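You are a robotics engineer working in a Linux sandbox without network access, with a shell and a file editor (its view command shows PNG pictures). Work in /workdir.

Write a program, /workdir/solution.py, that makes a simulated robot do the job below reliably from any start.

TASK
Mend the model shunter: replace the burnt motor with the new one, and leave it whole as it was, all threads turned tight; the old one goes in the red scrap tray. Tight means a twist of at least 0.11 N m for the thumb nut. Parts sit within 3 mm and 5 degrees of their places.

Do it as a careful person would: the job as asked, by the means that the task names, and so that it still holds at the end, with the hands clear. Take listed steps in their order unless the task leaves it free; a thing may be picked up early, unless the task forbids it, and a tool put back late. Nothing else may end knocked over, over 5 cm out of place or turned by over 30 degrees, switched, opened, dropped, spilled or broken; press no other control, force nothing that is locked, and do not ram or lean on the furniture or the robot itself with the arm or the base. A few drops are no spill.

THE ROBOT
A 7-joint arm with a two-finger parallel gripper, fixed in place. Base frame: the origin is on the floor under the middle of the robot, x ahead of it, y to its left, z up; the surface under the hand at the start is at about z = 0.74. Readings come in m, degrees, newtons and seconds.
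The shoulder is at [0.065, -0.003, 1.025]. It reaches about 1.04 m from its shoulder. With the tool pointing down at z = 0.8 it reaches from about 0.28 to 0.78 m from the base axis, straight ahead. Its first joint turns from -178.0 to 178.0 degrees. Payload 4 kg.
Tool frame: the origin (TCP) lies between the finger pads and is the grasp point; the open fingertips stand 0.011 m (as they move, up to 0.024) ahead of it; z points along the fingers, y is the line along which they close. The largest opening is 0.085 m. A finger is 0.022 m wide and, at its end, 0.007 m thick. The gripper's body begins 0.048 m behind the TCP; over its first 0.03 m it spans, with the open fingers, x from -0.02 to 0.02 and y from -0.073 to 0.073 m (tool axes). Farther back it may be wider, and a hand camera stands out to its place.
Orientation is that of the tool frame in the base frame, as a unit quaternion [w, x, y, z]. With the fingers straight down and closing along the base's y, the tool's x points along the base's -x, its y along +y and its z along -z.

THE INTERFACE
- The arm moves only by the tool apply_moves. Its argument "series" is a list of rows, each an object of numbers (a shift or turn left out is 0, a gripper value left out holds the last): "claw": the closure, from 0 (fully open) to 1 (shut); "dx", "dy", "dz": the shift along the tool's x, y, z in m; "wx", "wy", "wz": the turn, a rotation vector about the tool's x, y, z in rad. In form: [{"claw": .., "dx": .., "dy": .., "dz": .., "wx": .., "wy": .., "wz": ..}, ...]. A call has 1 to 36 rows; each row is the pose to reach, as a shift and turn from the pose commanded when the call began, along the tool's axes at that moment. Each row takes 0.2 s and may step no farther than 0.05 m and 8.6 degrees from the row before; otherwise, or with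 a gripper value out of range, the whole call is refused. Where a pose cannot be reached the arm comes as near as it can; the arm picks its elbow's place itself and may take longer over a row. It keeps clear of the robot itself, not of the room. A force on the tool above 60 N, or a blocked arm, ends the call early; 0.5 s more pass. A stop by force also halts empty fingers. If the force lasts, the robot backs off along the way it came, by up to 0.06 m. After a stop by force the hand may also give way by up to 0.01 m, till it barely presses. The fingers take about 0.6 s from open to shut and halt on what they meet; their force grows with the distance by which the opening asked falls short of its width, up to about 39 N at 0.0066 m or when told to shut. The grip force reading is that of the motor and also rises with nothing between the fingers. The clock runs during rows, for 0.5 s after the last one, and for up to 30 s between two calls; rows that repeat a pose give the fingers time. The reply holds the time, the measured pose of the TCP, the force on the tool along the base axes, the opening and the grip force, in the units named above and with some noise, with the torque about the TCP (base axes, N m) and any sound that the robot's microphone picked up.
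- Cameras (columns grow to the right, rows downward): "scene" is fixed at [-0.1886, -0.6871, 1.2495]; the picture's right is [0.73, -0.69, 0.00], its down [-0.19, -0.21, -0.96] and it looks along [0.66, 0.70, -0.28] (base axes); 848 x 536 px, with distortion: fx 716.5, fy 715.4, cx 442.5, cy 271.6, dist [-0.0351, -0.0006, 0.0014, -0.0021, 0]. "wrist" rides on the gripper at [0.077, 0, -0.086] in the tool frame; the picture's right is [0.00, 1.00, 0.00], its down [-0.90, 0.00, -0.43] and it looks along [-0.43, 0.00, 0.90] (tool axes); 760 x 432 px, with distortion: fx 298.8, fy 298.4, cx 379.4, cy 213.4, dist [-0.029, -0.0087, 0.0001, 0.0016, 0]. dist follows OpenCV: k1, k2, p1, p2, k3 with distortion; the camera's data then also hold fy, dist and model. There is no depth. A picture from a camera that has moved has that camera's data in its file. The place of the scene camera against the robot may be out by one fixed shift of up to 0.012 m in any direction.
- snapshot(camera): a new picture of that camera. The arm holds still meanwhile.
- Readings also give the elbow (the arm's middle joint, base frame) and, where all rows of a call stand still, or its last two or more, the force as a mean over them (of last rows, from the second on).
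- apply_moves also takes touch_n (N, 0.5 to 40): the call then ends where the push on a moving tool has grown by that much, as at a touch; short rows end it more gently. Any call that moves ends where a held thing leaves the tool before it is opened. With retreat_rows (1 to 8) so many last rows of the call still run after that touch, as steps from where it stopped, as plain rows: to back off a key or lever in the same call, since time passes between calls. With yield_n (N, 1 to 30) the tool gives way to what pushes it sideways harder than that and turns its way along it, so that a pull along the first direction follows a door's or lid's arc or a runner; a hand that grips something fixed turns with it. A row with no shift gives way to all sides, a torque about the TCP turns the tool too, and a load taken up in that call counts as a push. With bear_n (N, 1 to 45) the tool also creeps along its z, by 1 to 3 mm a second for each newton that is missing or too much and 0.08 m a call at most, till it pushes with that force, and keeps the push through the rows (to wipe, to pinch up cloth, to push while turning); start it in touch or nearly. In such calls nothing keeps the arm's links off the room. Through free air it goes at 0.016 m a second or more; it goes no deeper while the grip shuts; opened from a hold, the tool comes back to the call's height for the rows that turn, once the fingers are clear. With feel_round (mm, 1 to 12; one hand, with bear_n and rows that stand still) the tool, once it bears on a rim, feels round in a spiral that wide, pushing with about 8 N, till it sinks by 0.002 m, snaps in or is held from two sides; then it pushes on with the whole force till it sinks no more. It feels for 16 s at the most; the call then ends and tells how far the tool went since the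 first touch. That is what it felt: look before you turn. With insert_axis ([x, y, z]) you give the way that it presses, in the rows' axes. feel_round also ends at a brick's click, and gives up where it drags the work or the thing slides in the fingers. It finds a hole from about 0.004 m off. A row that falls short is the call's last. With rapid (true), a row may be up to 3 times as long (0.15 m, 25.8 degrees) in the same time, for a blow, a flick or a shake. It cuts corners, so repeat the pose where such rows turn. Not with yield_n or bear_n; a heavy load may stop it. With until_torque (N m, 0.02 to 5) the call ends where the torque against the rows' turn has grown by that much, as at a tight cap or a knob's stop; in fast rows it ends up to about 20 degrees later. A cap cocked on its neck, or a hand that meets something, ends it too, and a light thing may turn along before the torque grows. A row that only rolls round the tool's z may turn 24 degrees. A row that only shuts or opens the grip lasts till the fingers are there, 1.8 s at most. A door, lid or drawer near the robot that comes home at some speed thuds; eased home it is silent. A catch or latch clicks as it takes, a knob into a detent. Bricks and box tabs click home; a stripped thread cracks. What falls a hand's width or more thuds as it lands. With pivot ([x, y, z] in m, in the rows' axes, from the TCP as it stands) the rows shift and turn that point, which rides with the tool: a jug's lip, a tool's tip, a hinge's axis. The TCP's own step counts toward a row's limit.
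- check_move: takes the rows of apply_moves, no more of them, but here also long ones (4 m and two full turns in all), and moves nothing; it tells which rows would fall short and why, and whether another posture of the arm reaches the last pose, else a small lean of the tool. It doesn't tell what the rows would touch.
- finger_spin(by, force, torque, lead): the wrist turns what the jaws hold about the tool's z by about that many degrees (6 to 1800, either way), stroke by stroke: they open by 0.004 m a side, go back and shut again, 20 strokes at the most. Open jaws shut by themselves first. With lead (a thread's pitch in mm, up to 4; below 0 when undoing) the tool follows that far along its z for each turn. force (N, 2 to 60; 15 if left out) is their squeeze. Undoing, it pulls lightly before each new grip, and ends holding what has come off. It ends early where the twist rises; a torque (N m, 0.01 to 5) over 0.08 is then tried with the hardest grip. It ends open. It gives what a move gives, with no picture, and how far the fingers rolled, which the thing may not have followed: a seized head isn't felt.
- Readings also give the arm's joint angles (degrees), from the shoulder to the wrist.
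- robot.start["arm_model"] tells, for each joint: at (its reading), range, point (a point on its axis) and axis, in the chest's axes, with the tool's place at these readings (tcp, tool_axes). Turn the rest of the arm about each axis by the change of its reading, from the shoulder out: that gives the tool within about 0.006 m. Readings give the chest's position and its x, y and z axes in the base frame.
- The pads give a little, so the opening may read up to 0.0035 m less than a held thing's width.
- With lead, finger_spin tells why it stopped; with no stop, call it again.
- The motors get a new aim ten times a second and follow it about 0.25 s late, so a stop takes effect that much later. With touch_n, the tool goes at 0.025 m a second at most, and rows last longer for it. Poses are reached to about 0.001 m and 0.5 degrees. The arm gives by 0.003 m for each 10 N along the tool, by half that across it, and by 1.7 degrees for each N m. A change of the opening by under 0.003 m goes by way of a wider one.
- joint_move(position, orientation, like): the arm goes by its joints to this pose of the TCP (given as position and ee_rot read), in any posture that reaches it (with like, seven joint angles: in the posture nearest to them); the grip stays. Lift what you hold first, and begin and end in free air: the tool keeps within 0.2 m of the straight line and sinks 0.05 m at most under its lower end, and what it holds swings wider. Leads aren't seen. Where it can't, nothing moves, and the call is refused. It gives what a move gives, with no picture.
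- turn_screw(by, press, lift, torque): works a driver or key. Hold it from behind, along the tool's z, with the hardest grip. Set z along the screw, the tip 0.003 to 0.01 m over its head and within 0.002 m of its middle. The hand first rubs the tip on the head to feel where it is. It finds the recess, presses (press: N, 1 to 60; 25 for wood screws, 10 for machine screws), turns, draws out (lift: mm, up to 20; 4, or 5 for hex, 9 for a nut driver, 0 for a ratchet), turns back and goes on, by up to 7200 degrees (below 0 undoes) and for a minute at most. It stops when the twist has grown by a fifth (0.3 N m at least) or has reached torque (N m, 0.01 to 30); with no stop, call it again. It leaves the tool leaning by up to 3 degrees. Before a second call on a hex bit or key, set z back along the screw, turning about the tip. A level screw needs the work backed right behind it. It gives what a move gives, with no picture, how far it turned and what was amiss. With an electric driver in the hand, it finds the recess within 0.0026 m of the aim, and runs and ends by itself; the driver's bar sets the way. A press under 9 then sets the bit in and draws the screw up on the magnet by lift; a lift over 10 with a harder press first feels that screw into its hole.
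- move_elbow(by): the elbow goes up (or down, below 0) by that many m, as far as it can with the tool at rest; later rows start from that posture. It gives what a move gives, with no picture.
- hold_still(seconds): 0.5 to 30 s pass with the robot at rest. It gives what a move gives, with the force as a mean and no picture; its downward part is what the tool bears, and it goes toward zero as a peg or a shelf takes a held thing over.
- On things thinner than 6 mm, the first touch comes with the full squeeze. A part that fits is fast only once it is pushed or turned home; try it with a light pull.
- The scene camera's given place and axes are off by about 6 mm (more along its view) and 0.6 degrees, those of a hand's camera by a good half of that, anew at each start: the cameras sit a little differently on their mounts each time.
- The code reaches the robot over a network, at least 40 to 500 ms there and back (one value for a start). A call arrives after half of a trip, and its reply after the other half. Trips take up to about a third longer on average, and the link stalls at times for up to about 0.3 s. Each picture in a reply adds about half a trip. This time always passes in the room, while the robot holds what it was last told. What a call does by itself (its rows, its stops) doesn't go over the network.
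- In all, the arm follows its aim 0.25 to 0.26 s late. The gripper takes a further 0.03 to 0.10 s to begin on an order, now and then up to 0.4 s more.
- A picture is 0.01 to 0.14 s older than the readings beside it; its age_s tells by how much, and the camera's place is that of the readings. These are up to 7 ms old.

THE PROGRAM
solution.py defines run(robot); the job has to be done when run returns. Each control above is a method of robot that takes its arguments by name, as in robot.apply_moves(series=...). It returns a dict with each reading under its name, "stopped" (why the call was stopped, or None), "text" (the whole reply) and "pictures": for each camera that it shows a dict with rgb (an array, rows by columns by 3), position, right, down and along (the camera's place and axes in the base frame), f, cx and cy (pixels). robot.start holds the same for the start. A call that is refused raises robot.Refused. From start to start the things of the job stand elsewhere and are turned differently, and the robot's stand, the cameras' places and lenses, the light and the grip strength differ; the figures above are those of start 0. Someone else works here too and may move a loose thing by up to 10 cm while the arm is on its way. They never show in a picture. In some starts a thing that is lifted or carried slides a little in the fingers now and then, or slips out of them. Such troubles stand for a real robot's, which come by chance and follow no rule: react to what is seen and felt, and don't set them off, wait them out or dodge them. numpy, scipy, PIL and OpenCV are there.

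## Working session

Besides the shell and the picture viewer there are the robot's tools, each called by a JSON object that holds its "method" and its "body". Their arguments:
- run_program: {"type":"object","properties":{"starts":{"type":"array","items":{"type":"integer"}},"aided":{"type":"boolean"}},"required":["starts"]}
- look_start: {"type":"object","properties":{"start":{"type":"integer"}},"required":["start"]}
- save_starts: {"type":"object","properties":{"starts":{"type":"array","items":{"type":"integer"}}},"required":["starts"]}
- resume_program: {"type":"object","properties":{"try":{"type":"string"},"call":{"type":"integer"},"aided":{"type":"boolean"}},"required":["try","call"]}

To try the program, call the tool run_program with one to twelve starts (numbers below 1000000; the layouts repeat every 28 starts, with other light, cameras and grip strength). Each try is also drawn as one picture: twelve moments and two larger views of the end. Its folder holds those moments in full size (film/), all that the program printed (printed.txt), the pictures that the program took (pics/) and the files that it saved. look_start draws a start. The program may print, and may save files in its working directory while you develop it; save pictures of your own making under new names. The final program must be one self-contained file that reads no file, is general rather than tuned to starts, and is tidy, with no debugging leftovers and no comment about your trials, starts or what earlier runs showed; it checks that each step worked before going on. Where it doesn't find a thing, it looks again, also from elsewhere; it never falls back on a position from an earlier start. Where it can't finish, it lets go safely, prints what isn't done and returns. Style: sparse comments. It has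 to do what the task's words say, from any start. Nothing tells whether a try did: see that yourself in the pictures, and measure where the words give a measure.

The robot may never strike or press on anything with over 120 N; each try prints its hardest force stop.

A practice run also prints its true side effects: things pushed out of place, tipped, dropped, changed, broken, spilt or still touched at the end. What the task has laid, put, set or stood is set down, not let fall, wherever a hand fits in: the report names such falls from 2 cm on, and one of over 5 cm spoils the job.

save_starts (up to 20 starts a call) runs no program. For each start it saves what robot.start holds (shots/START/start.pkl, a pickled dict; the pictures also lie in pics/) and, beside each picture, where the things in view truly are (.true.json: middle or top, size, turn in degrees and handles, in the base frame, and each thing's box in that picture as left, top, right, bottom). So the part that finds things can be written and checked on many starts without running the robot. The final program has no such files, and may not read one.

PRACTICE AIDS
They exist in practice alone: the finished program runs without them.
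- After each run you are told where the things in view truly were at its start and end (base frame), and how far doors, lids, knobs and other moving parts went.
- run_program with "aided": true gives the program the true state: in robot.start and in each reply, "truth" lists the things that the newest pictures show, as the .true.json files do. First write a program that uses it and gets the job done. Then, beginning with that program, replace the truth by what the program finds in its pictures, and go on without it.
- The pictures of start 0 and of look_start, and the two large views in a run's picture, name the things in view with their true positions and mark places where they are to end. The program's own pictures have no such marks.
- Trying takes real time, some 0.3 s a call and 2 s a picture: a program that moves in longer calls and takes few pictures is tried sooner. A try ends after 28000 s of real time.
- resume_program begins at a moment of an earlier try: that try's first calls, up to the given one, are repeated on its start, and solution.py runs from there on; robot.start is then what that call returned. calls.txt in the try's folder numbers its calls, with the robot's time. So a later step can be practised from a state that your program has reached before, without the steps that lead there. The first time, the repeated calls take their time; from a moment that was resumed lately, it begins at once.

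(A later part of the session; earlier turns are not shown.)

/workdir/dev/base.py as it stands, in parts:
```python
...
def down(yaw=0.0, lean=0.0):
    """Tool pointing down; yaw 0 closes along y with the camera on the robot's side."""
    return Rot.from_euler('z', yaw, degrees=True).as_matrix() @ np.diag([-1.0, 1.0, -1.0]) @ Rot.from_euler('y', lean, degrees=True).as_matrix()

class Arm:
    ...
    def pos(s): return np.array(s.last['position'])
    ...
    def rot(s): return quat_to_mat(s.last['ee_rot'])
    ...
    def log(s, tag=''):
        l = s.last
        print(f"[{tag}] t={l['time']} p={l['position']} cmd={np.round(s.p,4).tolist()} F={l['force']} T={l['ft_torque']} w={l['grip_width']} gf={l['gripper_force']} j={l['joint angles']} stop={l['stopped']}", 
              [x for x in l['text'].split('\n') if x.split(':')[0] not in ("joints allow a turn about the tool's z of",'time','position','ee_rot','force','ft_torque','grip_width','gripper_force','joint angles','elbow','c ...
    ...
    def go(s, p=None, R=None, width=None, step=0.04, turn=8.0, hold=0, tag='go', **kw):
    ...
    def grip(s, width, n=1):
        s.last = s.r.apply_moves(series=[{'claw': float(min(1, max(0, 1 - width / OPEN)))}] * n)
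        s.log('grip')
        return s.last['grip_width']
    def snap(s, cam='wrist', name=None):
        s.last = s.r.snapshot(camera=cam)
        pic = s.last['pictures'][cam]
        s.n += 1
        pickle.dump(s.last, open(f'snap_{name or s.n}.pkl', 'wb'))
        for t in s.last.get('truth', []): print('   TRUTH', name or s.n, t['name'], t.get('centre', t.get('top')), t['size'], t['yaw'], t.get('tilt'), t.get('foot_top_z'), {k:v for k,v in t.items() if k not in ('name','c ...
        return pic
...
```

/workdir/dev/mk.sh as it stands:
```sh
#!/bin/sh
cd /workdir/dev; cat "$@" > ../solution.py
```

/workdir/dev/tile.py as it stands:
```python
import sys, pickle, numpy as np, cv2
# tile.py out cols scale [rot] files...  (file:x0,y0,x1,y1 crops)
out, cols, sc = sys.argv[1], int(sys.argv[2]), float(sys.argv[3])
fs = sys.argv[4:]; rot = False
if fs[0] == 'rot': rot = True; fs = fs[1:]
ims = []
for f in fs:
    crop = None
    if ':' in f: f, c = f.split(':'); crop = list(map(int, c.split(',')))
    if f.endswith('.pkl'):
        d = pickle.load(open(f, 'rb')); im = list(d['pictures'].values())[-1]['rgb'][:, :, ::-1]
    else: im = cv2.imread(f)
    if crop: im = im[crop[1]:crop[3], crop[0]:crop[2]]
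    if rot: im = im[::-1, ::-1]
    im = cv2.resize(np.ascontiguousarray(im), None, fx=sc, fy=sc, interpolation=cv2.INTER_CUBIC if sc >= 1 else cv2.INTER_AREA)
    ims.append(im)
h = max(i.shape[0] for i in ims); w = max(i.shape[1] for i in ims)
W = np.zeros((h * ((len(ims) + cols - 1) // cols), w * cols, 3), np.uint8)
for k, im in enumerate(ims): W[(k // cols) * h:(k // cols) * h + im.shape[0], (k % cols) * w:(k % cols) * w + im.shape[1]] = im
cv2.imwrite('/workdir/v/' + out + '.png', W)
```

View /workdir/v/a.png

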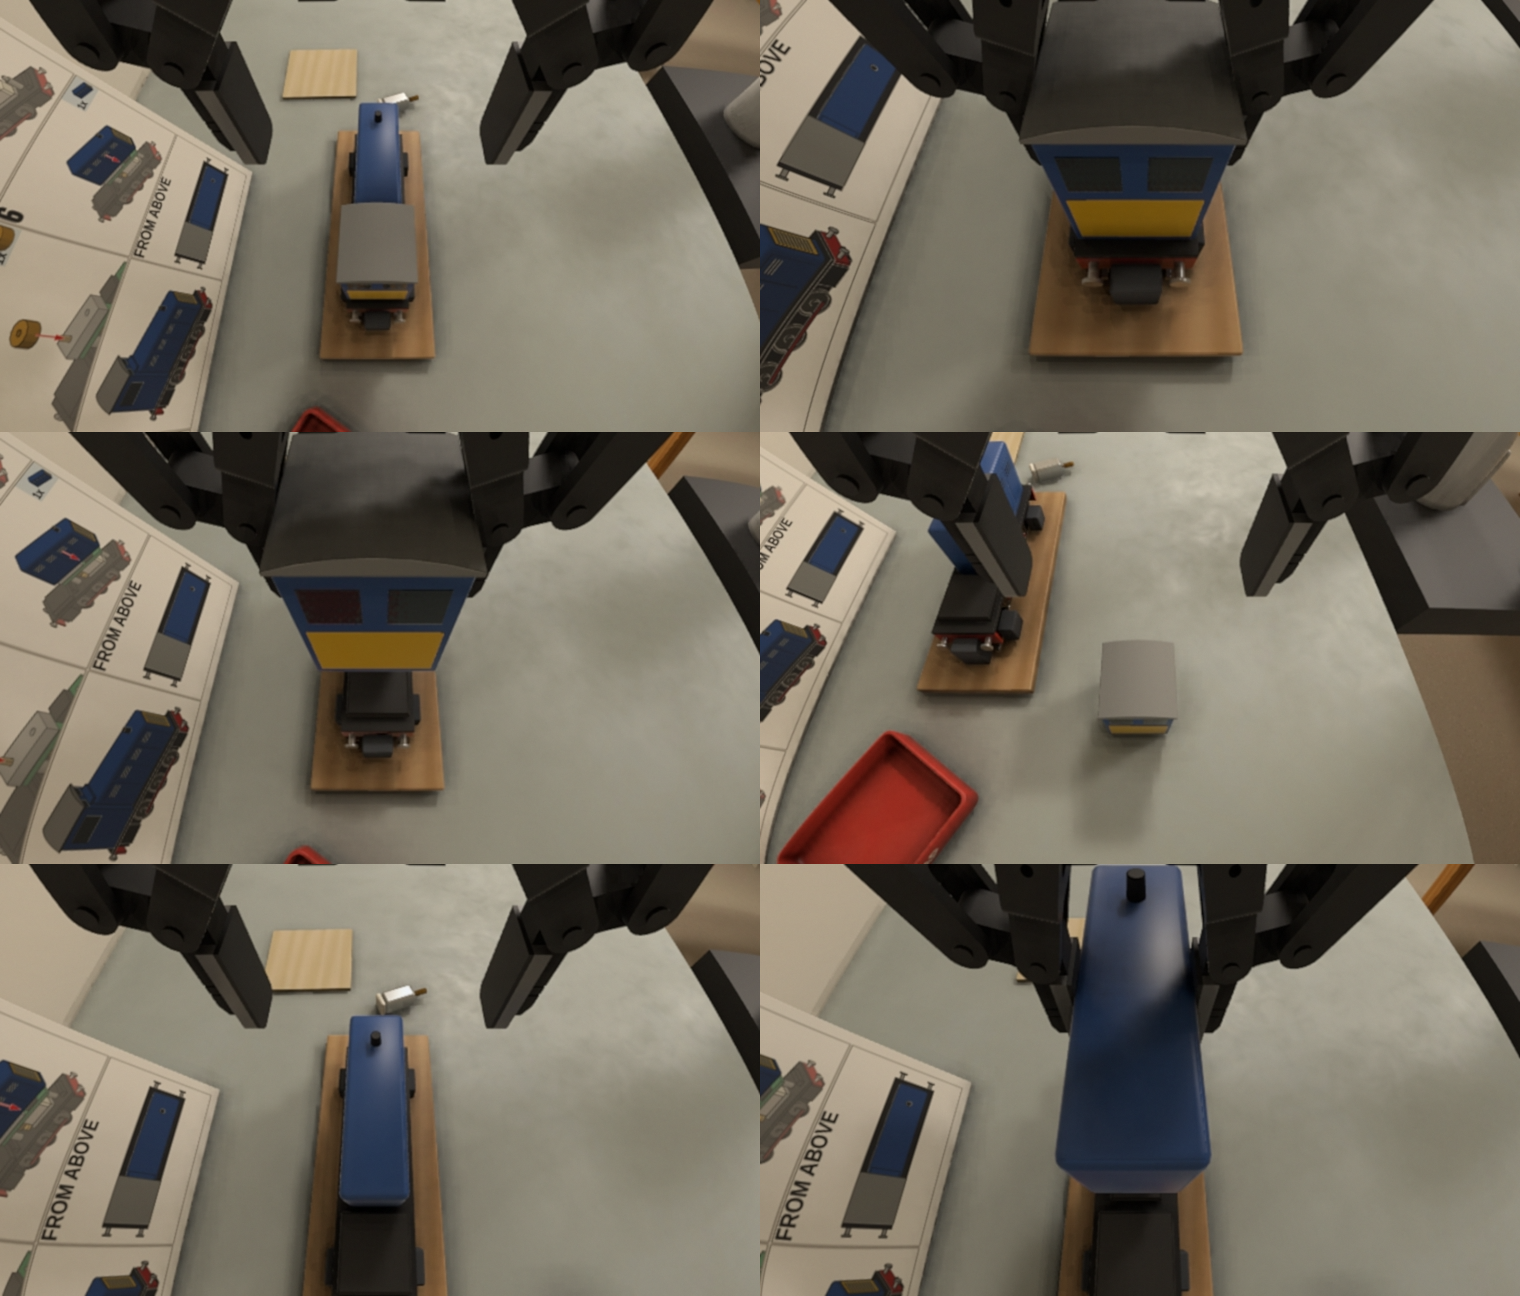

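View /workdir/v/b.png

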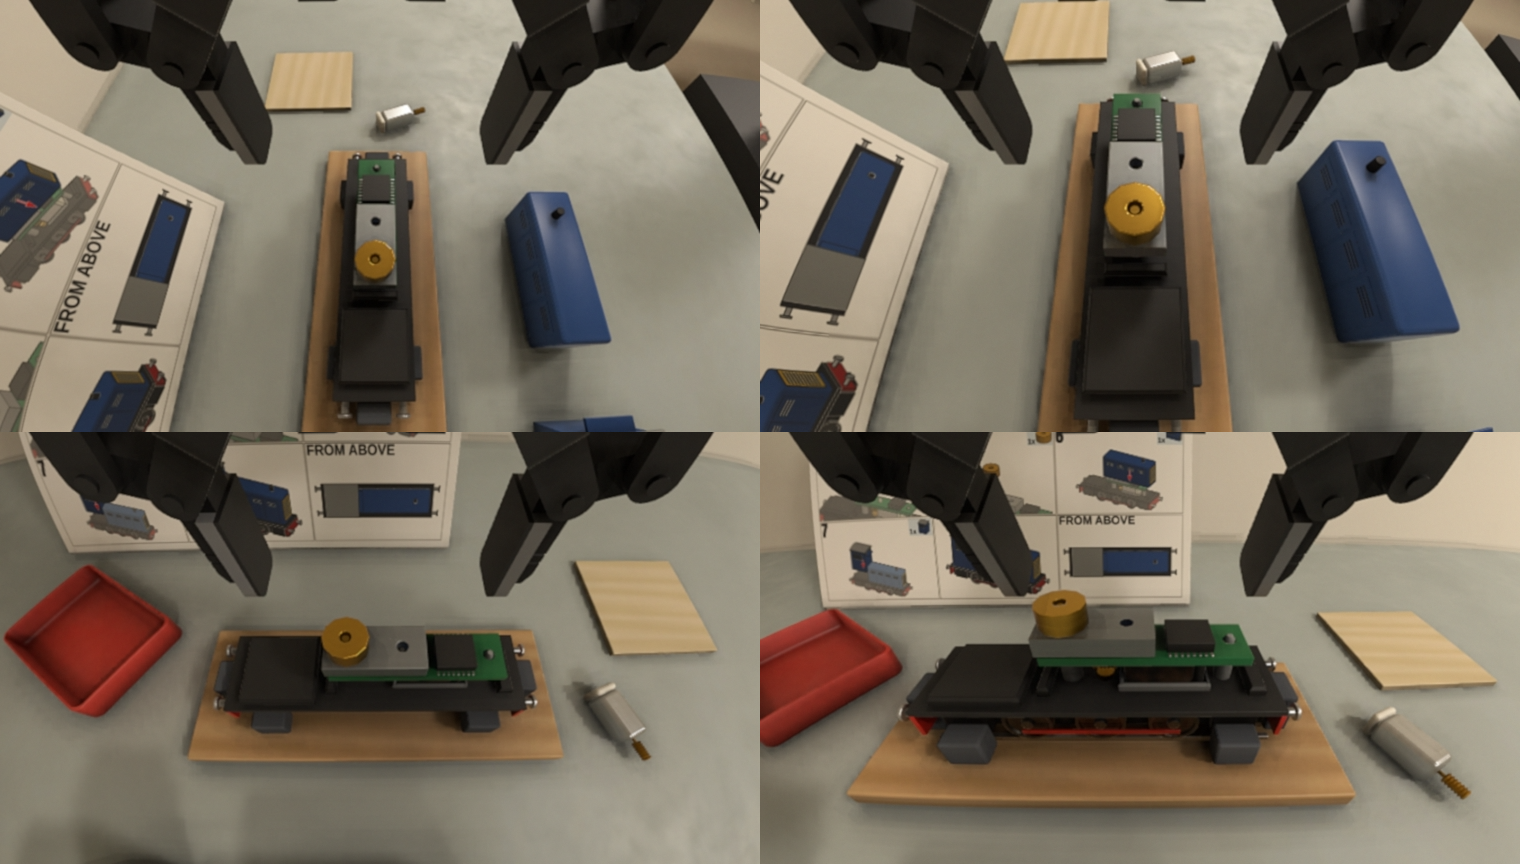

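```bash
cd /workdir/dev; python3 - <<'EOF'
s=open('base.py').read()
s=s.replace("""for t in s.last.get('truth', []): print(""","""for t in [t for t in s.last.get('truth', []) if any(w in t['name'] for w in getattr(s,'watch',[]))]: print(""")
s=s.replace("""p={l['position']} cmd={np.round(s.p,4).tolist()} F={l['force']} T={l['ft_torque']} w={l['grip_width']} gf={l['gripper_force']} j={l['joint angles']} stop={l['stopped']}""","""p={l['position']} e={np.round((s.pos-s.p)*1000,1).tolist()} r={np.round(np.degrees(Rot.from_matrix(s.rot@s.R.T).as_rotvec()),1).tolist()} F={l['force']} T={l['ft_torque']} w={l['grip_width']} gf={l['gripper_force']} {l['stopped'] or ''}""")
open('base.py','w').write(s)
EOF
cat > e3.py <<'EOF'
def run(robot):
    a = Arm(robot)
    cx, cy = 0.655, 0.18
    D = down(-90)
    a.watch=['nut']
    a.go([cx, cy+0.016, 0.88], D, width=0.045)
    for k in range(3):
        a.go(hold=1)
    a.go([cx, cy+0.016, 0.8540], step=0.01); a.snap(name='nut0')
    for k in range(3):
        a.go(a.p+np.array([cx, cy+0.016, 0.8540])-a.pos)
    a.grip(0); a.snap(name='nut1')
    a.last = robot.finger_spin(by=-360, force=30, torque=0.5, lead=-1); a.log('spin'); print(a.last['joint angles'], a.last['ee_rot']); a.snap(name='nut2')
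    a.last = robot.finger_spin(by=-720, force=15, lead=-1); a.log('spin'); print(a.last['joint angles'], a.last['ee_rot']); a.snap(name='nut3')
EOF
./mk.sh base.py e3.py
```

```text
(no output)
```

{"method": "resume_program", "body": {"try": "004_start1", "call": 49, "aided": true}}

```text
start 1: the program crashed; ended at 56 s after 6 calls; force stops 0; side effects: none; picture: runs/005_start1/film.png
truly, at the start (base frame, m): new motor middle [0.626, -0.016, 0.75], turned 22.0 degrees; long bonnet middle [0.655, 0.151, 0.824], turned -90.0 degrees; shunter cab middle [0.655, 0.241, 0.829], turned -90.0 degrees; red scrap tray top [0.706, 0.439, 0.744], turned -122.0 degrees; shunter chassis middle [0.655, 0.18, 0.798], turned -90.0 degrees; service cradle middle [0.655, 0.18, 0.762], turned -90.0 degrees
truly, at the end (base frame, m): new motor middle [0.626, -0.016, 0.75], turned 22.0 degrees; circuit board middle [0.655, 0.155, 0.818], turned -90.0 degrees; ballast weight middle [0.655, 0.18, 0.823], turned -90.0 degrees; long bonnet middle [0.499, 0.18, 0.772], turned -90.0 degrees; thumb nut middle [0.655, 0.196, 0.834], turned -90.0 degrees; shunter cab middle [0.5, 0.326, 0.777], turned -90.0 degrees; burnt motor middle [0.655, 0.153, 0.802], turned -90.0 degrees; shunter chassis middle [0.655, 0.18, 0.798], turned -90.0 degrees; service cradle middle [0.655, 0.18, 0.762], turned -90.0 degrees; scrap tray middle [0.706, 0.439, 0.752], turned -122.0 degrees; shunter leaflet middle [0.913, 0.314, 0.873], turned -90.0 degrees; spares board middle [0.746, -0.088, 0.743], turned -88.0 degrees
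[go] t=52.1 p=[0.6554, 0.1963, 0.8797] e=[0.4, 0.3, -0.3] r=[0.0, 0.0, -0.2] F=[0.9, -0.9, 0.1] T=[0.05, 0.0, 0.01] w=0.0452 gf=0.0  []
[go] t=53.1 p=[0.655, 0.1964, 0.8795] e=[0.0, 0.4, -0.5] r=[0.2, 0.0, -0.1] F=[-0.4, -0.4, -0.4] T=[-0.03, 0.0, -0.03] w=0.0452 gf=0.1  ['mean force: [-0.18, -0.07, 0.09]']
[go] t=54.0 p=[0.6549, 0.1964, 0.8795] e=[-0.1, 0.4, -0.5] r=[0.2, 0.0, -0.1] F=[0.1, -0.2, 1.0] T=[-0.01, -0.01, -0.03] w=0.0452 gf=0.1  ['mean force: [-0.07, -0.05, -0.21]']
[go] t=55.0 p=[0.655, 0.1964, 0.8795] e=[0.0, 0.4, -0.5] r=[0.2, 0.0, -0.1] F=[0.9, -0.4, -0.4] T=[-0.03, 0.0, -0.03] w=0.0452 gf=0.1  ['mean force: [-0.17, 0.02, -0.04]']
[go] t=56.2 p=[0.6551, 0.1958, 0.853] e=[0.1, -0.2, -1.0] r=[-0.0, 0.2, -0.2] F=[0.2, 0.2, -0.9] T=[-0.02, -0.01, 0.02] w=0.0452 gf=0.1  []
   TRUTH nut0 thumb nut [0.655, 0.196, 0.834] [0.026, 0.026, 0.012] -90.0 0 [0.828, 0.84] {}
Traceback (most recent call last):
  File "solution.py", line 77, in run
    a.go(a.p+np.array([cx, cy+0.016, 0.8540])-a.pos)
                                              ^^^^^
  File "solution.py", line 23, in pos
    def pos(s): return np.array(s.last['position'])
                                ~~~~~~^^^^^^^^^^^^
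KeyError: 'position'
```

```bash
cd /workdir/dev; python3 - <<'EOF'
import pickle
d=pickle.load(open('../runs/005_start1/snap_nut0.pkl','rb'))
print(d.keys(), d['text'][:300]); print({k:v for k,v in d['pictures']['wrist'].items() if k!='rgb'})
s=open('base.py').read()
s=s.replace("""        s.last = s.r.snapshot(camera=cam)
        pic = s.last['pictures'][cam]
        s.n += 1
        pickle.dump(s.last, open""","""        got = s.r.snapshot(camera=cam)
        pic = got['pictures'][cam]
        s.n += 1
        pickle.dump({**s.last, **got}, open""").replace("s.last.get('truth', [])","got.get('truth', [])")
open('base.py','w').write(s)
EOF
./mk.sh base.py e3.py
```

```text
dict_keys(['stopped', 'text', 'taken', 'truth', 'pictures']) taken
{'position': array([0.6554, 0.2733, 0.9384]), 'right': array([ 1.    , -0.0046, -0.0023]), 'down': array([-0.0031, -0.9022,  0.4314]), 'along': array([-0.0041, -0.4313, -0.9022]), 'f': 298.8, 'cx': 379.4, 'cy': 213.4, 'fy': 298.4, 'dist': array([-0.029 , -0.0087,  0.0001,  0.0016,  0.    ]), 'model': 'radial', 'age_s': 0.035}
```

{"method": "resume_program", "body": {"try": "004_start1", "call": 49, "aided": true}}

```text
start 1: the program ran to its end; ended at 172 s after 15 calls; force stops 0; side effects: none; picture: runs/006_start1/film.png
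truly, at the start (base frame, m): new motor middle [0.626, -0.016, 0.75], turned 22.0 degrees; long bonnet middle [0.655, 0.151, 0.824], turned -90.0 degrees; shunter cab middle [0.655, 0.241, 0.829], turned -90.0 degrees; red scrap tray top [0.706, 0.439, 0.744], turned -122.0 degrees; shunter chassis middle [0.655, 0.18, 0.798], turned -90.0 degrees; service cradle middle [0.655, 0.18, 0.762], turned -90.0 degrees
truly, at the end (base frame, m): new motor middle [0.626, -0.016, 0.75], turned 22.0 degrees; circuit board middle [0.655, 0.155, 0.818], turned -90.0 degrees; ballast weight middle [0.655, 0.18, 0.823], turned -90.0 degrees; long bonnet middle [0.499, 0.18, 0.772], turned -90.0 degrees; thumb nut middle [0.655, 0.196, 0.837], turned -90.0 degrees; shunter cab middle [0.5, 0.326, 0.777], turned -90.0 degrees; burnt motor middle [0.655, 0.153, 0.802], turned -90.0 degrees; shunter chassis middle [0.655, 0.18, 0.798], turned -90.0 degrees; service cradle middle [0.655, 0.18, 0.762], turned -90.0 degrees; scrap tray middle [0.706, 0.439, 0.752], turned -122.0 degrees; shunter leaflet middle [0.913, 0.314, 0.873], turned -90.0 degrees; spares board middle [0.746, -0.088, 0.743], turned -88.0 degrees
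[go] t=52.1 p=[0.6554, 0.1963, 0.8797] e=[0.4, 0.3, -0.3] r=[0.0, 0.0, -0.2] F=[0.9, -0.9, 0.1] T=[0.05, 0.0, 0.01] w=0.0452 gf=0.0  []
[go] t=53.1 p=[0.655, 0.1964, 0.8795] e=[0.0, 0.4, -0.5] r=[0.2, 0.0, -0.1] F=[-0.4, -0.4, -0.4] T=[-0.03, 0.0, -0.03] w=0.0452 gf=0.1  ['mean force: [-0.18, -0.07, 0.09]']
[go] t=54.0 p=[0.6549, 0.1964, 0.8795] e=[-0.1, 0.4, -0.5] r=[0.2, 0.0, -0.1] F=[0.1, -0.2, 1.0] T=[-0.01, -0.01, -0.03] w=0.0452 gf=0.1  ['mean force: [-0.07, -0.05, -0.21]']
[go] t=55.0 p=[0.655, 0.1964, 0.8795] e=[0.0, 0.4, -0.5] r=[0.2, 0.0, -0.1] F=[0.9, -0.4, -0.4] T=[-0.03, 0.0, -0.03] w=0.0452 gf=0.1  ['mean force: [-0.17, 0.02, -0.04]']
[go] t=56.2 p=[0.6551, 0.1958, 0.853] e=[0.1, -0.2, -1.0] r=[-0.0, 0.2, -0.2] F=[0.2, 0.2, -0.9] T=[-0.02, -0.01, 0.02] w=0.0452 gf=0.1  []
   TRUTH nut0 thumb nut [0.655, 0.196, 0.834] [0.026, 0.026, 0.012] -90.0 0 [0.828, 0.84] {}
[go] t=57.1 p=[0.6549, 0.1959, 0.8545] e=[0.0, -0.3, -0.5] r=[0.2, 0.0, -0.1] F=[0.1, 0.4, -0.2] T=[0.01, 0.02, -0.02] w=0.0452 gf=0.1  []
[go] t=57.9 p=[0.6549, 0.1959, 0.8542] e=[-0.1, -0.4, -0.3] r=[0.2, 0.0, -0.1] F=[-0.3, 0.9, 0.4] T=[-0.02, -0.01, 0.0] w=0.0452 gf=0.1  []
[go] t=58.6 p=[0.6549, 0.1959, 0.8543] e=[-0.2, -0.5, 0.0] r=[0.2, 0.0, -0.1] F=[-1.0, 0.0, 0.5] T=[0.02, 0.01, 0.01] w=0.0452 gf=0.1  []
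[grip] t=59.6 p=[0.6548, 0.1959, 0.8544] e=[-0.3, -0.5, 0.1] r=[0.2, 0.0, -0.1] F=[0.1, -0.4, 0.3] T=[-0.03, 0.0, -0.01] w=0.026 gf=29.8  ['mean force: [-0.06, -0.07, -0.15]']
   TRUTH nut1 thumb nut [0.655, 0.196, 0.834] [0.026, 0.026, 0.012] -90.0 0 [0.828, 0.84] {}
[spin] t=100.0 p=[0.6549, 0.1967, 0.8563] e=[-0.2, 0.3, 2.0] r=[-0.0, 0.3, -0.3] F=[0.1, 1.0, 0.4] T=[0.02, 0.05, 0.02] w=0.0386 gf=0.0  ['mean force: [-0.06, 0.01, 0.08]', 'fingers rolled: -360.0', 'strokes: 4']
[9.4, 54.7, -21.1, 57.9, 18.0, 70.5, 61.4] [-0.002, 0.709, 0.705, -0.002]
   TRUTH nut2 thumb nut [0.655, 0.196, 0.835] [0.026, 0.026, 0.012] -90.0 0 [0.829, 0.841] {}
[spin] t=171.8 p=[0.6554, 0.1964, 0.8589] e=[0.3, 0.0, 4.6] r=[-0.2, 0.8, -0.5] F=[-0.9, -1.5, -0.5] T=[0.01, -0.03, 0.0] w=0.0386 gf=0.0  ['mean force: [-0.02, 0.06, -0.02]', 'fingers rolled: -720.0', 'strokes: 6']
[11.1, 54.5, -17.2, 56.7, 14.6, 71.5, 63.4] [-0.004, 0.71, 0.704, -0.006]
   TRUTH nut3 thumb nut [0.655, 0.196, 0.837] [0.026, 0.026, 0.012] -90.0 0 [0.831, 0.843] {}
```

```bash
cd /workdir/dev; cat > e4.py <<'EOF'
def run(robot):
    a = Arm(robot)
    a.watch=['nut']
    cx, cy = 0.655, 0.18
    for i in range(8):
        a.last = robot.finger_spin(by=-360, force=15, lead=-1); a.log('spin'); print(a.last['joint angles'], a.last['ee_rot']); a.snap(name=f'nut{i}')
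        if a.last['grip_width']<0.03: break
EOF
./mk.sh base.py e4.py; tail -3 ../runs/006_start1/calls.txt
```

```text
62 100.0 s snapshot
63 171.8 s finger_spin
64 171.8 s snapshot
```

{"method": "resume_program", "body": {"try": "006_start1", "call": 63, "aided": true}}

```text
start 1: the program ran to its end; ended at 565 s after 16 calls; force stops 0; side effects: shunter nut is still touched; picture: runs/007_start1/film.png
truly, at the start (base frame, m): new motor middle [0.626, -0.016, 0.75], turned 22.0 degrees; long bonnet middle [0.655, 0.151, 0.824], turned -90.0 degrees; shunter cab middle [0.655, 0.241, 0.829], turned -90.0 degrees; red scrap tray top [0.706, 0.439, 0.744], turned -122.0 degrees; shunter chassis middle [0.655, 0.18, 0.798], turned -90.0 degrees; service cradle middle [0.655, 0.18, 0.762], turned -90.0 degrees
truly, at the end (base frame, m): new motor middle [0.626, -0.016, 0.75], turned 22.0 degrees; circuit board middle [0.654, 0.156, 0.818], turned -89.0 degrees; ballast weight middle [0.654, 0.181, 0.823], turned -90.0 degrees; long bonnet middle [0.499, 0.18, 0.772], turned -90.0 degrees; thumb nut middle [0.655, 0.197, 0.84], turned -89.0 degrees; shunter cab middle [0.5, 0.326, 0.777], turned -90.0 degrees; burnt motor middle [0.655, 0.154, 0.802], turned -90.0 degrees; shunter chassis middle [0.655, 0.181, 0.798], turned -90.0 degrees; service cradle middle [0.655, 0.18, 0.762], turned -90.0 degrees; scrap tray middle [0.706, 0.439, 0.752], turned -122.0 degrees; shunter leaflet middle [0.913, 0.314, 0.873], turned -90.0 degrees; spares board middle [0.746, -0.088, 0.743], turned -88.0 degrees
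12] -90.0 0 [0.833, 0.845] {}
[spin] t=290.1 p=[0.6556, 0.1965, 0.8609] e=[0.7, -0.8, 3.2] r=[-0.6, 0.4, -0.2] F=[-0.2, 0.9, 0.2] T=[-0.01, 0.02, -0.02] w=0.0388 gf=0.2  ['mean force: [-0.08, -0.27, -0.09]', 'fingers rolled: -360.0', 'strokes: 4']
[12.1, 54.8, -15.6, 55.3, 13.8, 73.0, 64.3] [-0.001, 0.706, 0.708, -0.013]
   TRUTH nut2 thumb nut [0.655, 0.197, 0.84] [0.026, 0.026, 0.012] -90.0 0 [0.834, 0.846] {}
[spin] t=333.3 p=[0.6554, 0.1979, 0.8618] e=[0.5, 0.6, 4.1] r=[-1.3, -0.3, -29.5] F=[0.4, -0.2, 0.2] T=[-0.01, 0.01, 0.0] w=0.0388 gf=0.0 it turns too hard, or the strokes slip, at about 0.41 N m ['mean force: [0.15, -0.09, -0.2]', 'fingers rolled: -123.0', 'strokes: 6', 'stopped: it turns too hard, or the strokes slip, at about 0.41 N m']
[15.1, 53.8, -8.9, 55.9, 8.6, 72.1, 37.6] [0.006, 0.862, 0.506, -0.012]
   TRUTH nut3 thumb nut [0.655, 0.197, 0.84] [0.026, 0.026, 0.012] -89.0 0 [0.834, 0.846] {}
[spin] t=403.7 p=[0.6545, 0.1968, 0.8629] e=[-0.4, -0.5, 5.2] r=[-1.9, -0.7, -31.7] F=[0.7, 0.3, -0.4] T=[-0.03, -0.03, 0.0] w=0.0399 gf=0.0  ['mean force: [0.04, 0.02, -0.07]', 'fingers rolled: -360.0', 'strokes: 9']
[15.7, 53.7, -8.0, 55.9, 8.4, 72.3, 35.3] [0.012, 0.872, 0.489, -0.014]
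   TRUTH nut4 thumb nut [0.655, 0.197, 0.84] [0.026, 0.026, 0.012] -87.0 0 [0.834, 0.846] {}
[spin] t=451.5 p=[0.6553, 0.1976, 0.8646] e=[0.4, 0.3, 6.9] r=[-2.1, -1.2, -33.7] F=[0.4, -0.2, 0.1] T=[0.02, -0.03, 0.0] w=0.0394 gf=0.0  ['mean force: [0.08, 0.15, 0.28]', 'fingers rolled: -360.0', 'strokes: 5']
[16.2, 53.4, -7.3, 56.0, 8.2, 72.1, 33.4] [0.016, 0.88, 0.474, -0.012]
   TRUTH nut5 thumb nut [0.655, 0.196, 0.84] [0.026, 0.026, 0.012] -87.0 0 [0.834, 0.846] {}
[spin] t=522.3 p=[0.655, 0.197, 0.8668] e=[0.1, -0.3, 9.1] r=[-2.2, -0.9, -34.5] F=[-0.5, 0.3, 0.4] T=[0.0, -0.01, 0.01] w=0.0389 gf=0.0  ['mean force: [0.0, 0.05, -0.2]', 'fingers rolled: -360.0', 'strokes: 9']
[16.3, 53.4, -7.2, 55.6, 8.1, 72.7, 32.7] [0.015, 0.883, 0.468, -0.014]
   TRUTH nut6 thumb nut [0.655, 0.196, 0.84] [0.026, 0.026, 0.012] -87.0 0 [0.834, 0.846] {}
[spin] t=564.5 p=[0.6548, 0.1972, 0.8708] e=[-0.1, -0.1, 13.1] r=[-2.2, 0.1, 4.4] F=[0.1, -0.1, 1.5] T=[0.0, 0.0, 0.0] w=0.0001 gf=24.2 the grip shut on nothing ['mean force: [0.81, 0.4, 2.28]', 'fingers rolled: -149.0', 'strokes: 4', 'stopped: the grip shut on nothing']
[13.1, 54.1, -15.5, 54.9, 15.2, 74.3, 67.7] [0.011, 0.677, 0.735, -0.021]
   TRUTH nut7 thumb nut [0.655, 0.197, 0.84] [0.026, 0.026, 0.012] -89.0 0 [0.834, 0.846] {}
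```

```bash
cd /workdir/dev; R=../runs/007_start1; head -7 $R/printed.txt | cut -c1-300; cat $R/calls.txt | tail -18; python3 tile.py a 4 2 rot $R/snap_nut{0,1,2,3,4,5,6,7}.pkl:280,150,480,350
```

```text
[spin] t=211.2 p=[0.6551, 0.1967, 0.8591] e=[0.2, -0.6, 1.4] r=[-0.2, -0.0, 0.0] F=[-0.2, 0.3, 0.0] T=[0.01, 0.0, 0.03] w=0.0388 gf=0.1  ['mean force: [-0.06, -0.07, -0.11]', 'fingers rolled: -360.0', 'strokes: 4']
[11.7, 54.3, -16.3, 56.8, 14.2, 71.4, 64.1] [-0.001, 0.705, 0.709, -0.008]
   TRUTH nut0 thumb nut [0.655, 0.197, 0.838] [0.026, 0.026, 0.012] -89.0 0 [0.832, 0.844] {}
[spin] t=249.8 p=[0.6557, 0.1965, 0.8596] e=[0.8, -0.8, 1.9] r=[-0.2, -0.0, 0.0] F=[0.3, 0.1, -0.2] T=[-0.03, -0.01, -0.01] w=0.0388 gf=0.1  ['mean force: [0.16, -0.07, -0.06]', 'fingers rolled: -360.0', 'strokes: 4']
[11.8, 54.4, -15.9, 56.5, 13.9, 71.7, 64.3] [-0.001, 0.705, 0.709, -0.008]
   TRUTH nut1 thumb nut [0.655, 0.197, 0.839] [0.026, 0.026, 0.012] -90.0 0 [0.833, 0.845] {}
[spin] t=290.1 p=[0.6556, 0.1965, 0.8609] e=[0.7, -0.8, 3.2] r=[-0.6, 0.4, -0.2] F=[-0.2, 0.9, 0.2] T=[-0.01, 0.02, -0.02] w=0.0388 gf=0.2  ['mean force: [-0.08, -0.27, -0.09]', 'fingers rolled: -360.0', 'strokes: 4']
62 99.7 s snapshot
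63 171.8 s finger_spin
64 211.2 s finger_spin
65 211.3 s snapshot
66 249.8 s finger_spin
67 249.9 s snapshot
68 290.1 s finger_spin
69 290.1 s snapshot
70 333.3 s finger_spin
71 333.4 s snapshot
72 403.7 s finger_spin
73 403.8 s snapshot
74 451.5 s finger_spin
75 451.5 s snapshot
76 522.3 s finger_spin
77 522.4 s snapshot
78 564.5 s finger_spin
79 564.6 s snapshot
```

View /workdir/v/a.png

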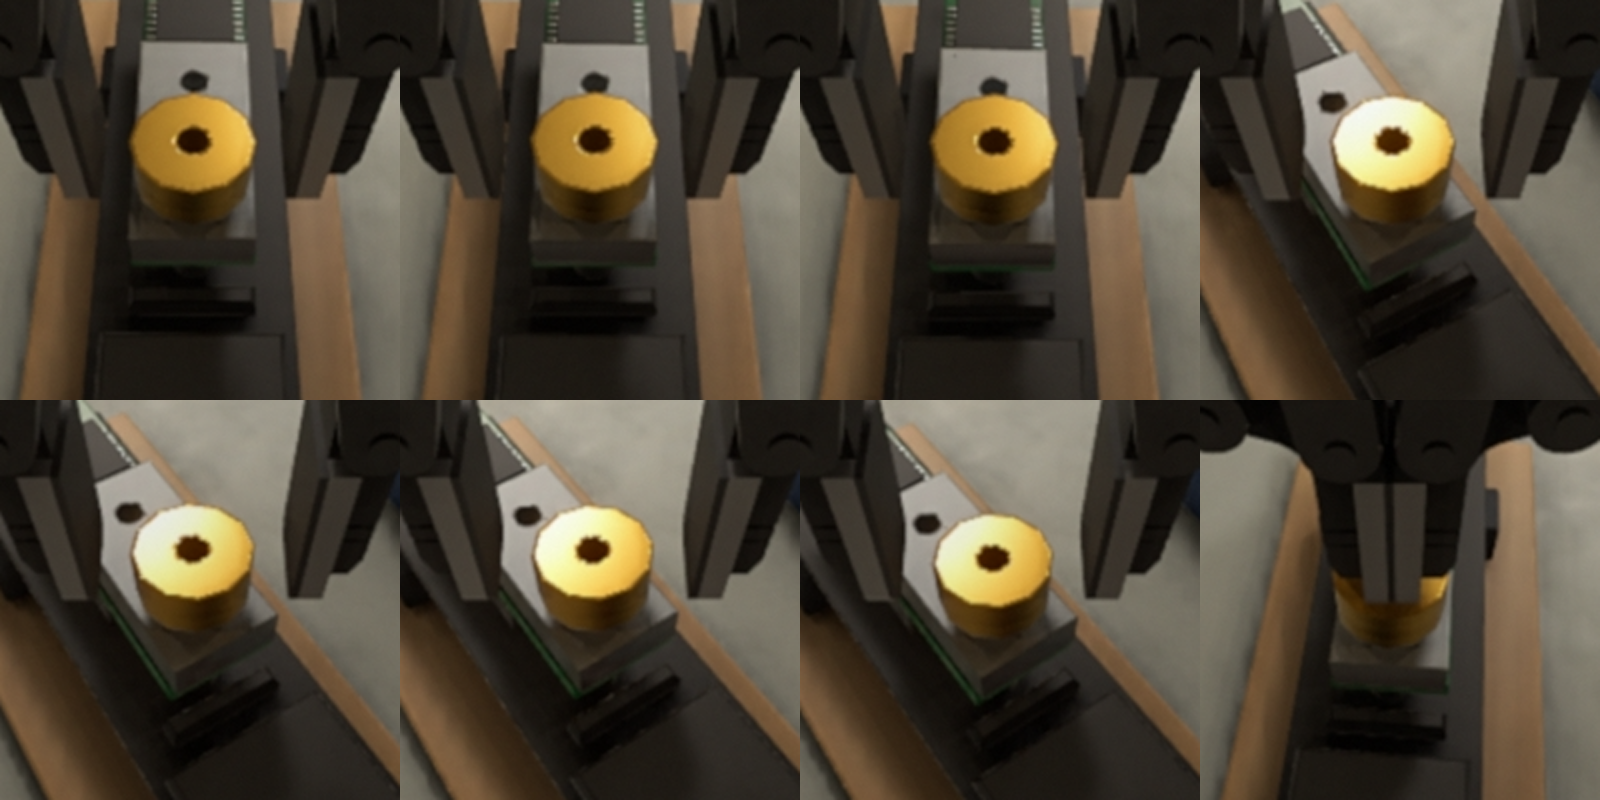

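```bash
cd /workdir/dev; cat > e5.py <<'EOF'
import time
def run(robot):
    a = Arm(robot)
    a.watch=['nut']
    cx, cy = 0.655, 0.18
    z=0.857
    for i in range(9):
        t0=time.time()
        a.go([cx,cy+0.0163,z], down(-180), width=0.04, turn=8)
        a.go(a.p+np.array([cx, cy+0.0163, z])-a.pos)
        a.grip(0)
        a.go(a.p, down(-90), turn=23, until_torque=0.2, tag='turn')
        if not a.last['stopped']: a.go(a.p, down(0), turn=23, until_torque=0.2, tag='turn')
        print(a.last['joint angles'])
        z0=a.pos[2]
        a.go(a.p+[0,0,0.002], hold=2, tag='pull')
        if a.pos[2]-z0>0.0013 and a.last['mean force'][2]>-2:
            a.go(a.p+[0,0,0.002], hold=2, tag='pull')
            if a.last['mean force'][2]>-2:
                a.go(a.p+[0,0,0.01], step=0.003, touch_n=8, tag='pull')
                a.snap(name=f'nut{i}')
                break
        a.go(a.p-[0,0,0.002], width=0.04, hold=1)
        a.snap(name=f'nut{i}')
        z+=0.0005
        print('real', time.time()-t0)
EOF
./mk.sh base.py e5.py
```

```text
(no output)
```

{"method": "resume_program", "body": {"try": "006_start1", "call": 63, "aided": true}}

```text
start 1: the program ran to its end; ended at 267 s after 73 calls; force stops 0; side effects: none; picture: runs/008_start1/film.png
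truly, at the start (base frame, m): new motor middle [0.626, -0.016, 0.75], turned 22.0 degrees; long bonnet middle [0.655, 0.151, 0.824], turned -90.0 degrees; shunter cab middle [0.655, 0.241, 0.829], turned -90.0 degrees; red scrap tray top [0.706, 0.439, 0.744], turned -122.0 degrees; shunter chassis middle [0.655, 0.18, 0.798], turned -90.0 degrees; service cradle middle [0.655, 0.18, 0.762], turned -90.0 degrees
truly, at the end (base frame, m): new motor middle [0.626, -0.016, 0.75], turned 22.0 degrees; circuit board middle [0.653, 0.155, 0.818], turned -90.0 degrees; ballast weight middle [0.653, 0.18, 0.823], turned -90.0 degrees; long bonnet middle [0.499, 0.18, 0.772], turned -90.0 degrees; thumb nut middle [0.653, 0.196, 0.839], turned -83.0 degrees; shunter cab middle [0.5, 0.326, 0.777], turned -90.0 degrees; burnt motor middle [0.653, 0.154, 0.802], turned -90.0 degrees; shunter chassis middle [0.653, 0.18, 0.798], turned -90.0 degrees; service cradle middle [0.654, 0.18, 0.762], turned -90.0 degrees; scrap tray middle [0.706, 0.439, 0.752], turned -122.0 degrees; shunter leaflet middle [0.913, 0.314, 0.873], turned -90.0 degrees; spares board middle [0.746, -0.088, 0.743], turned -88.0 degrees
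5, 0.0] w=0.0 gf=23.3  ['mean force: [-1.75, -3.33, 1.01]']
[turn] t=248.7 p=[0.6316, 0.1888, 0.8602] e=[-35.9, -6.9, 0.2] r=[0.4, 0.0, 142.8] F=[-3.1, -0.3, 2.3] T=[-0.01, 0.07, 0.01] w=0.0 gf=22.9  ['out of reach, approached as far as the arm can: row 1 (row 1: joint 7 at its end (1 is at the shoulder); short by 0.001 m and 21.0 degrees)']
[turn] t=249.4 p=[0.6315, 0.1888, 0.8601] e=[-36.0, -6.9, 0.1] r=[0.2, 0.2, 53.0] F=[-3.4, -1.1, 1.6] T=[-0.01, 0.08, 0.02] w=0.0 gf=23.4  ['out of reach, approached as far as the arm can: row 1 (row 1: joint 7 at its end (1 is at the shoulder); short by 0.0 m and 23.0 degrees)']
[-6.4, 86.1, -109.5, 64.2, 94.7, 109.3, 175.1]
[pull] t=250.6 p=[0.6315, 0.1889, 0.8602] e=[-36.0, -6.8, -1.8] r=[0.2, 0.4, 52.8] F=[-3.3, -0.8, -0.2] T=[0.0, 0.07, 0.02] w=0.0 gf=23.0  ['mean force: [-2.83, -0.2, -0.52]']
[go] t=251.6 p=[0.6325, 0.1878, 0.8588] e=[-35.0, -7.9, -1.2] r=[-0.1, 0.1, 52.8] F=[0.1, -0.7, -0.1] T=[-0.03, 0.05, -0.03] w=0.0401 gf=0.0  []
   TRUTH nut7 thumb nut [0.654, 0.197, 0.839] [0.026, 0.026, 0.012] 132.0 0 [0.833, 0.845] {}
real 11.16252064704895
[go] t=256.9 p=[0.6257, 0.1781, 0.86] e=[-29.3, -18.2, -1.0] r=[0.0, -0.1, 52.7] F=[0.1, -0.5, 0.8] T=[0.0, -0.03, -0.01] w=0.0401 gf=0.1  []
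[go] t=257.6 p=[0.6274, 0.2131, 0.8611] e=[-56.9, -1.4, -0.9] r=[0.0, 0.1, 52.9] F=[-0.9, 0.5, 1.0] T=[0.02, -0.04, 0.0] w=0.0396 gf=0.1  []
[grip] t=258.8 p=[0.6276, 0.213, 0.8612] e=[-56.7, -1.5, -0.8] r=[0.0, 0.0, 52.9] F=[0.2, 0.9, -0.4] T=[0.01, 0.01, 0.02] w=0.0001 gf=24.1  ['mean force: [-0.18, 0.07, -0.26]']
[turn] t=261.0 p=[0.6277, 0.2131, 0.8612] e=[-56.6, -1.4, -0.8] r=[0.3, -0.1, 53.2] F=[0.8, 0.5, 1.4] T=[0.01, 0.02, 0.03] w=0.0001 gf=24.2  []
[turn] t=263.2 p=[0.6279, 0.2133, 0.8612] e=[-56.4, -1.2, -0.8] r=[0.4, 0.1, 53.1] F=[1.0, -0.3, 0.6] T=[-0.01, -0.02, -0.01] w=0.0001 gf=24.5  []
[-5.2, 81.0, -99.4, 62.9, 85.8, 102.3, 174.2]
[pull] t=264.3 p=[0.628, 0.2131, 0.8634] e=[-56.3, -1.4, -0.6] r=[0.2, 0.0, 52.9] F=[0.0, -0.5, 0.4] T=[-0.02, 0.01, 0.01] w=0.0001 gf=23.7  ['mean force: [0.25, 0.11, 0.27]']
[pull] t=265.5 p=[0.628, 0.2129, 0.8657] e=[-56.3, -1.6, -0.3] r=[0.2, 0.0, 52.9] F=[-0.2, 0.0, 0.2] T=[0.0, 0.01, 0.01] w=0.0001 gf=24.4  ['mean force: [0.08, -0.16, -0.24]']
[pull] t=266.9 p=[0.6276, 0.2129, 0.8755] e=[-56.7, -1.6, -0.5] r=[0.4, 0.0, 52.9] F=[-0.1, -0.5, -0.3] T=[0.02, 0.02, -0.03] w=0.0001 gf=24.0  []
   TRUTH nut8 thumb nut [0.653, 0.196, 0.839] [0.026, 0.026, 0.012] -83.0 0 [0.833, 0.845] {}
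```

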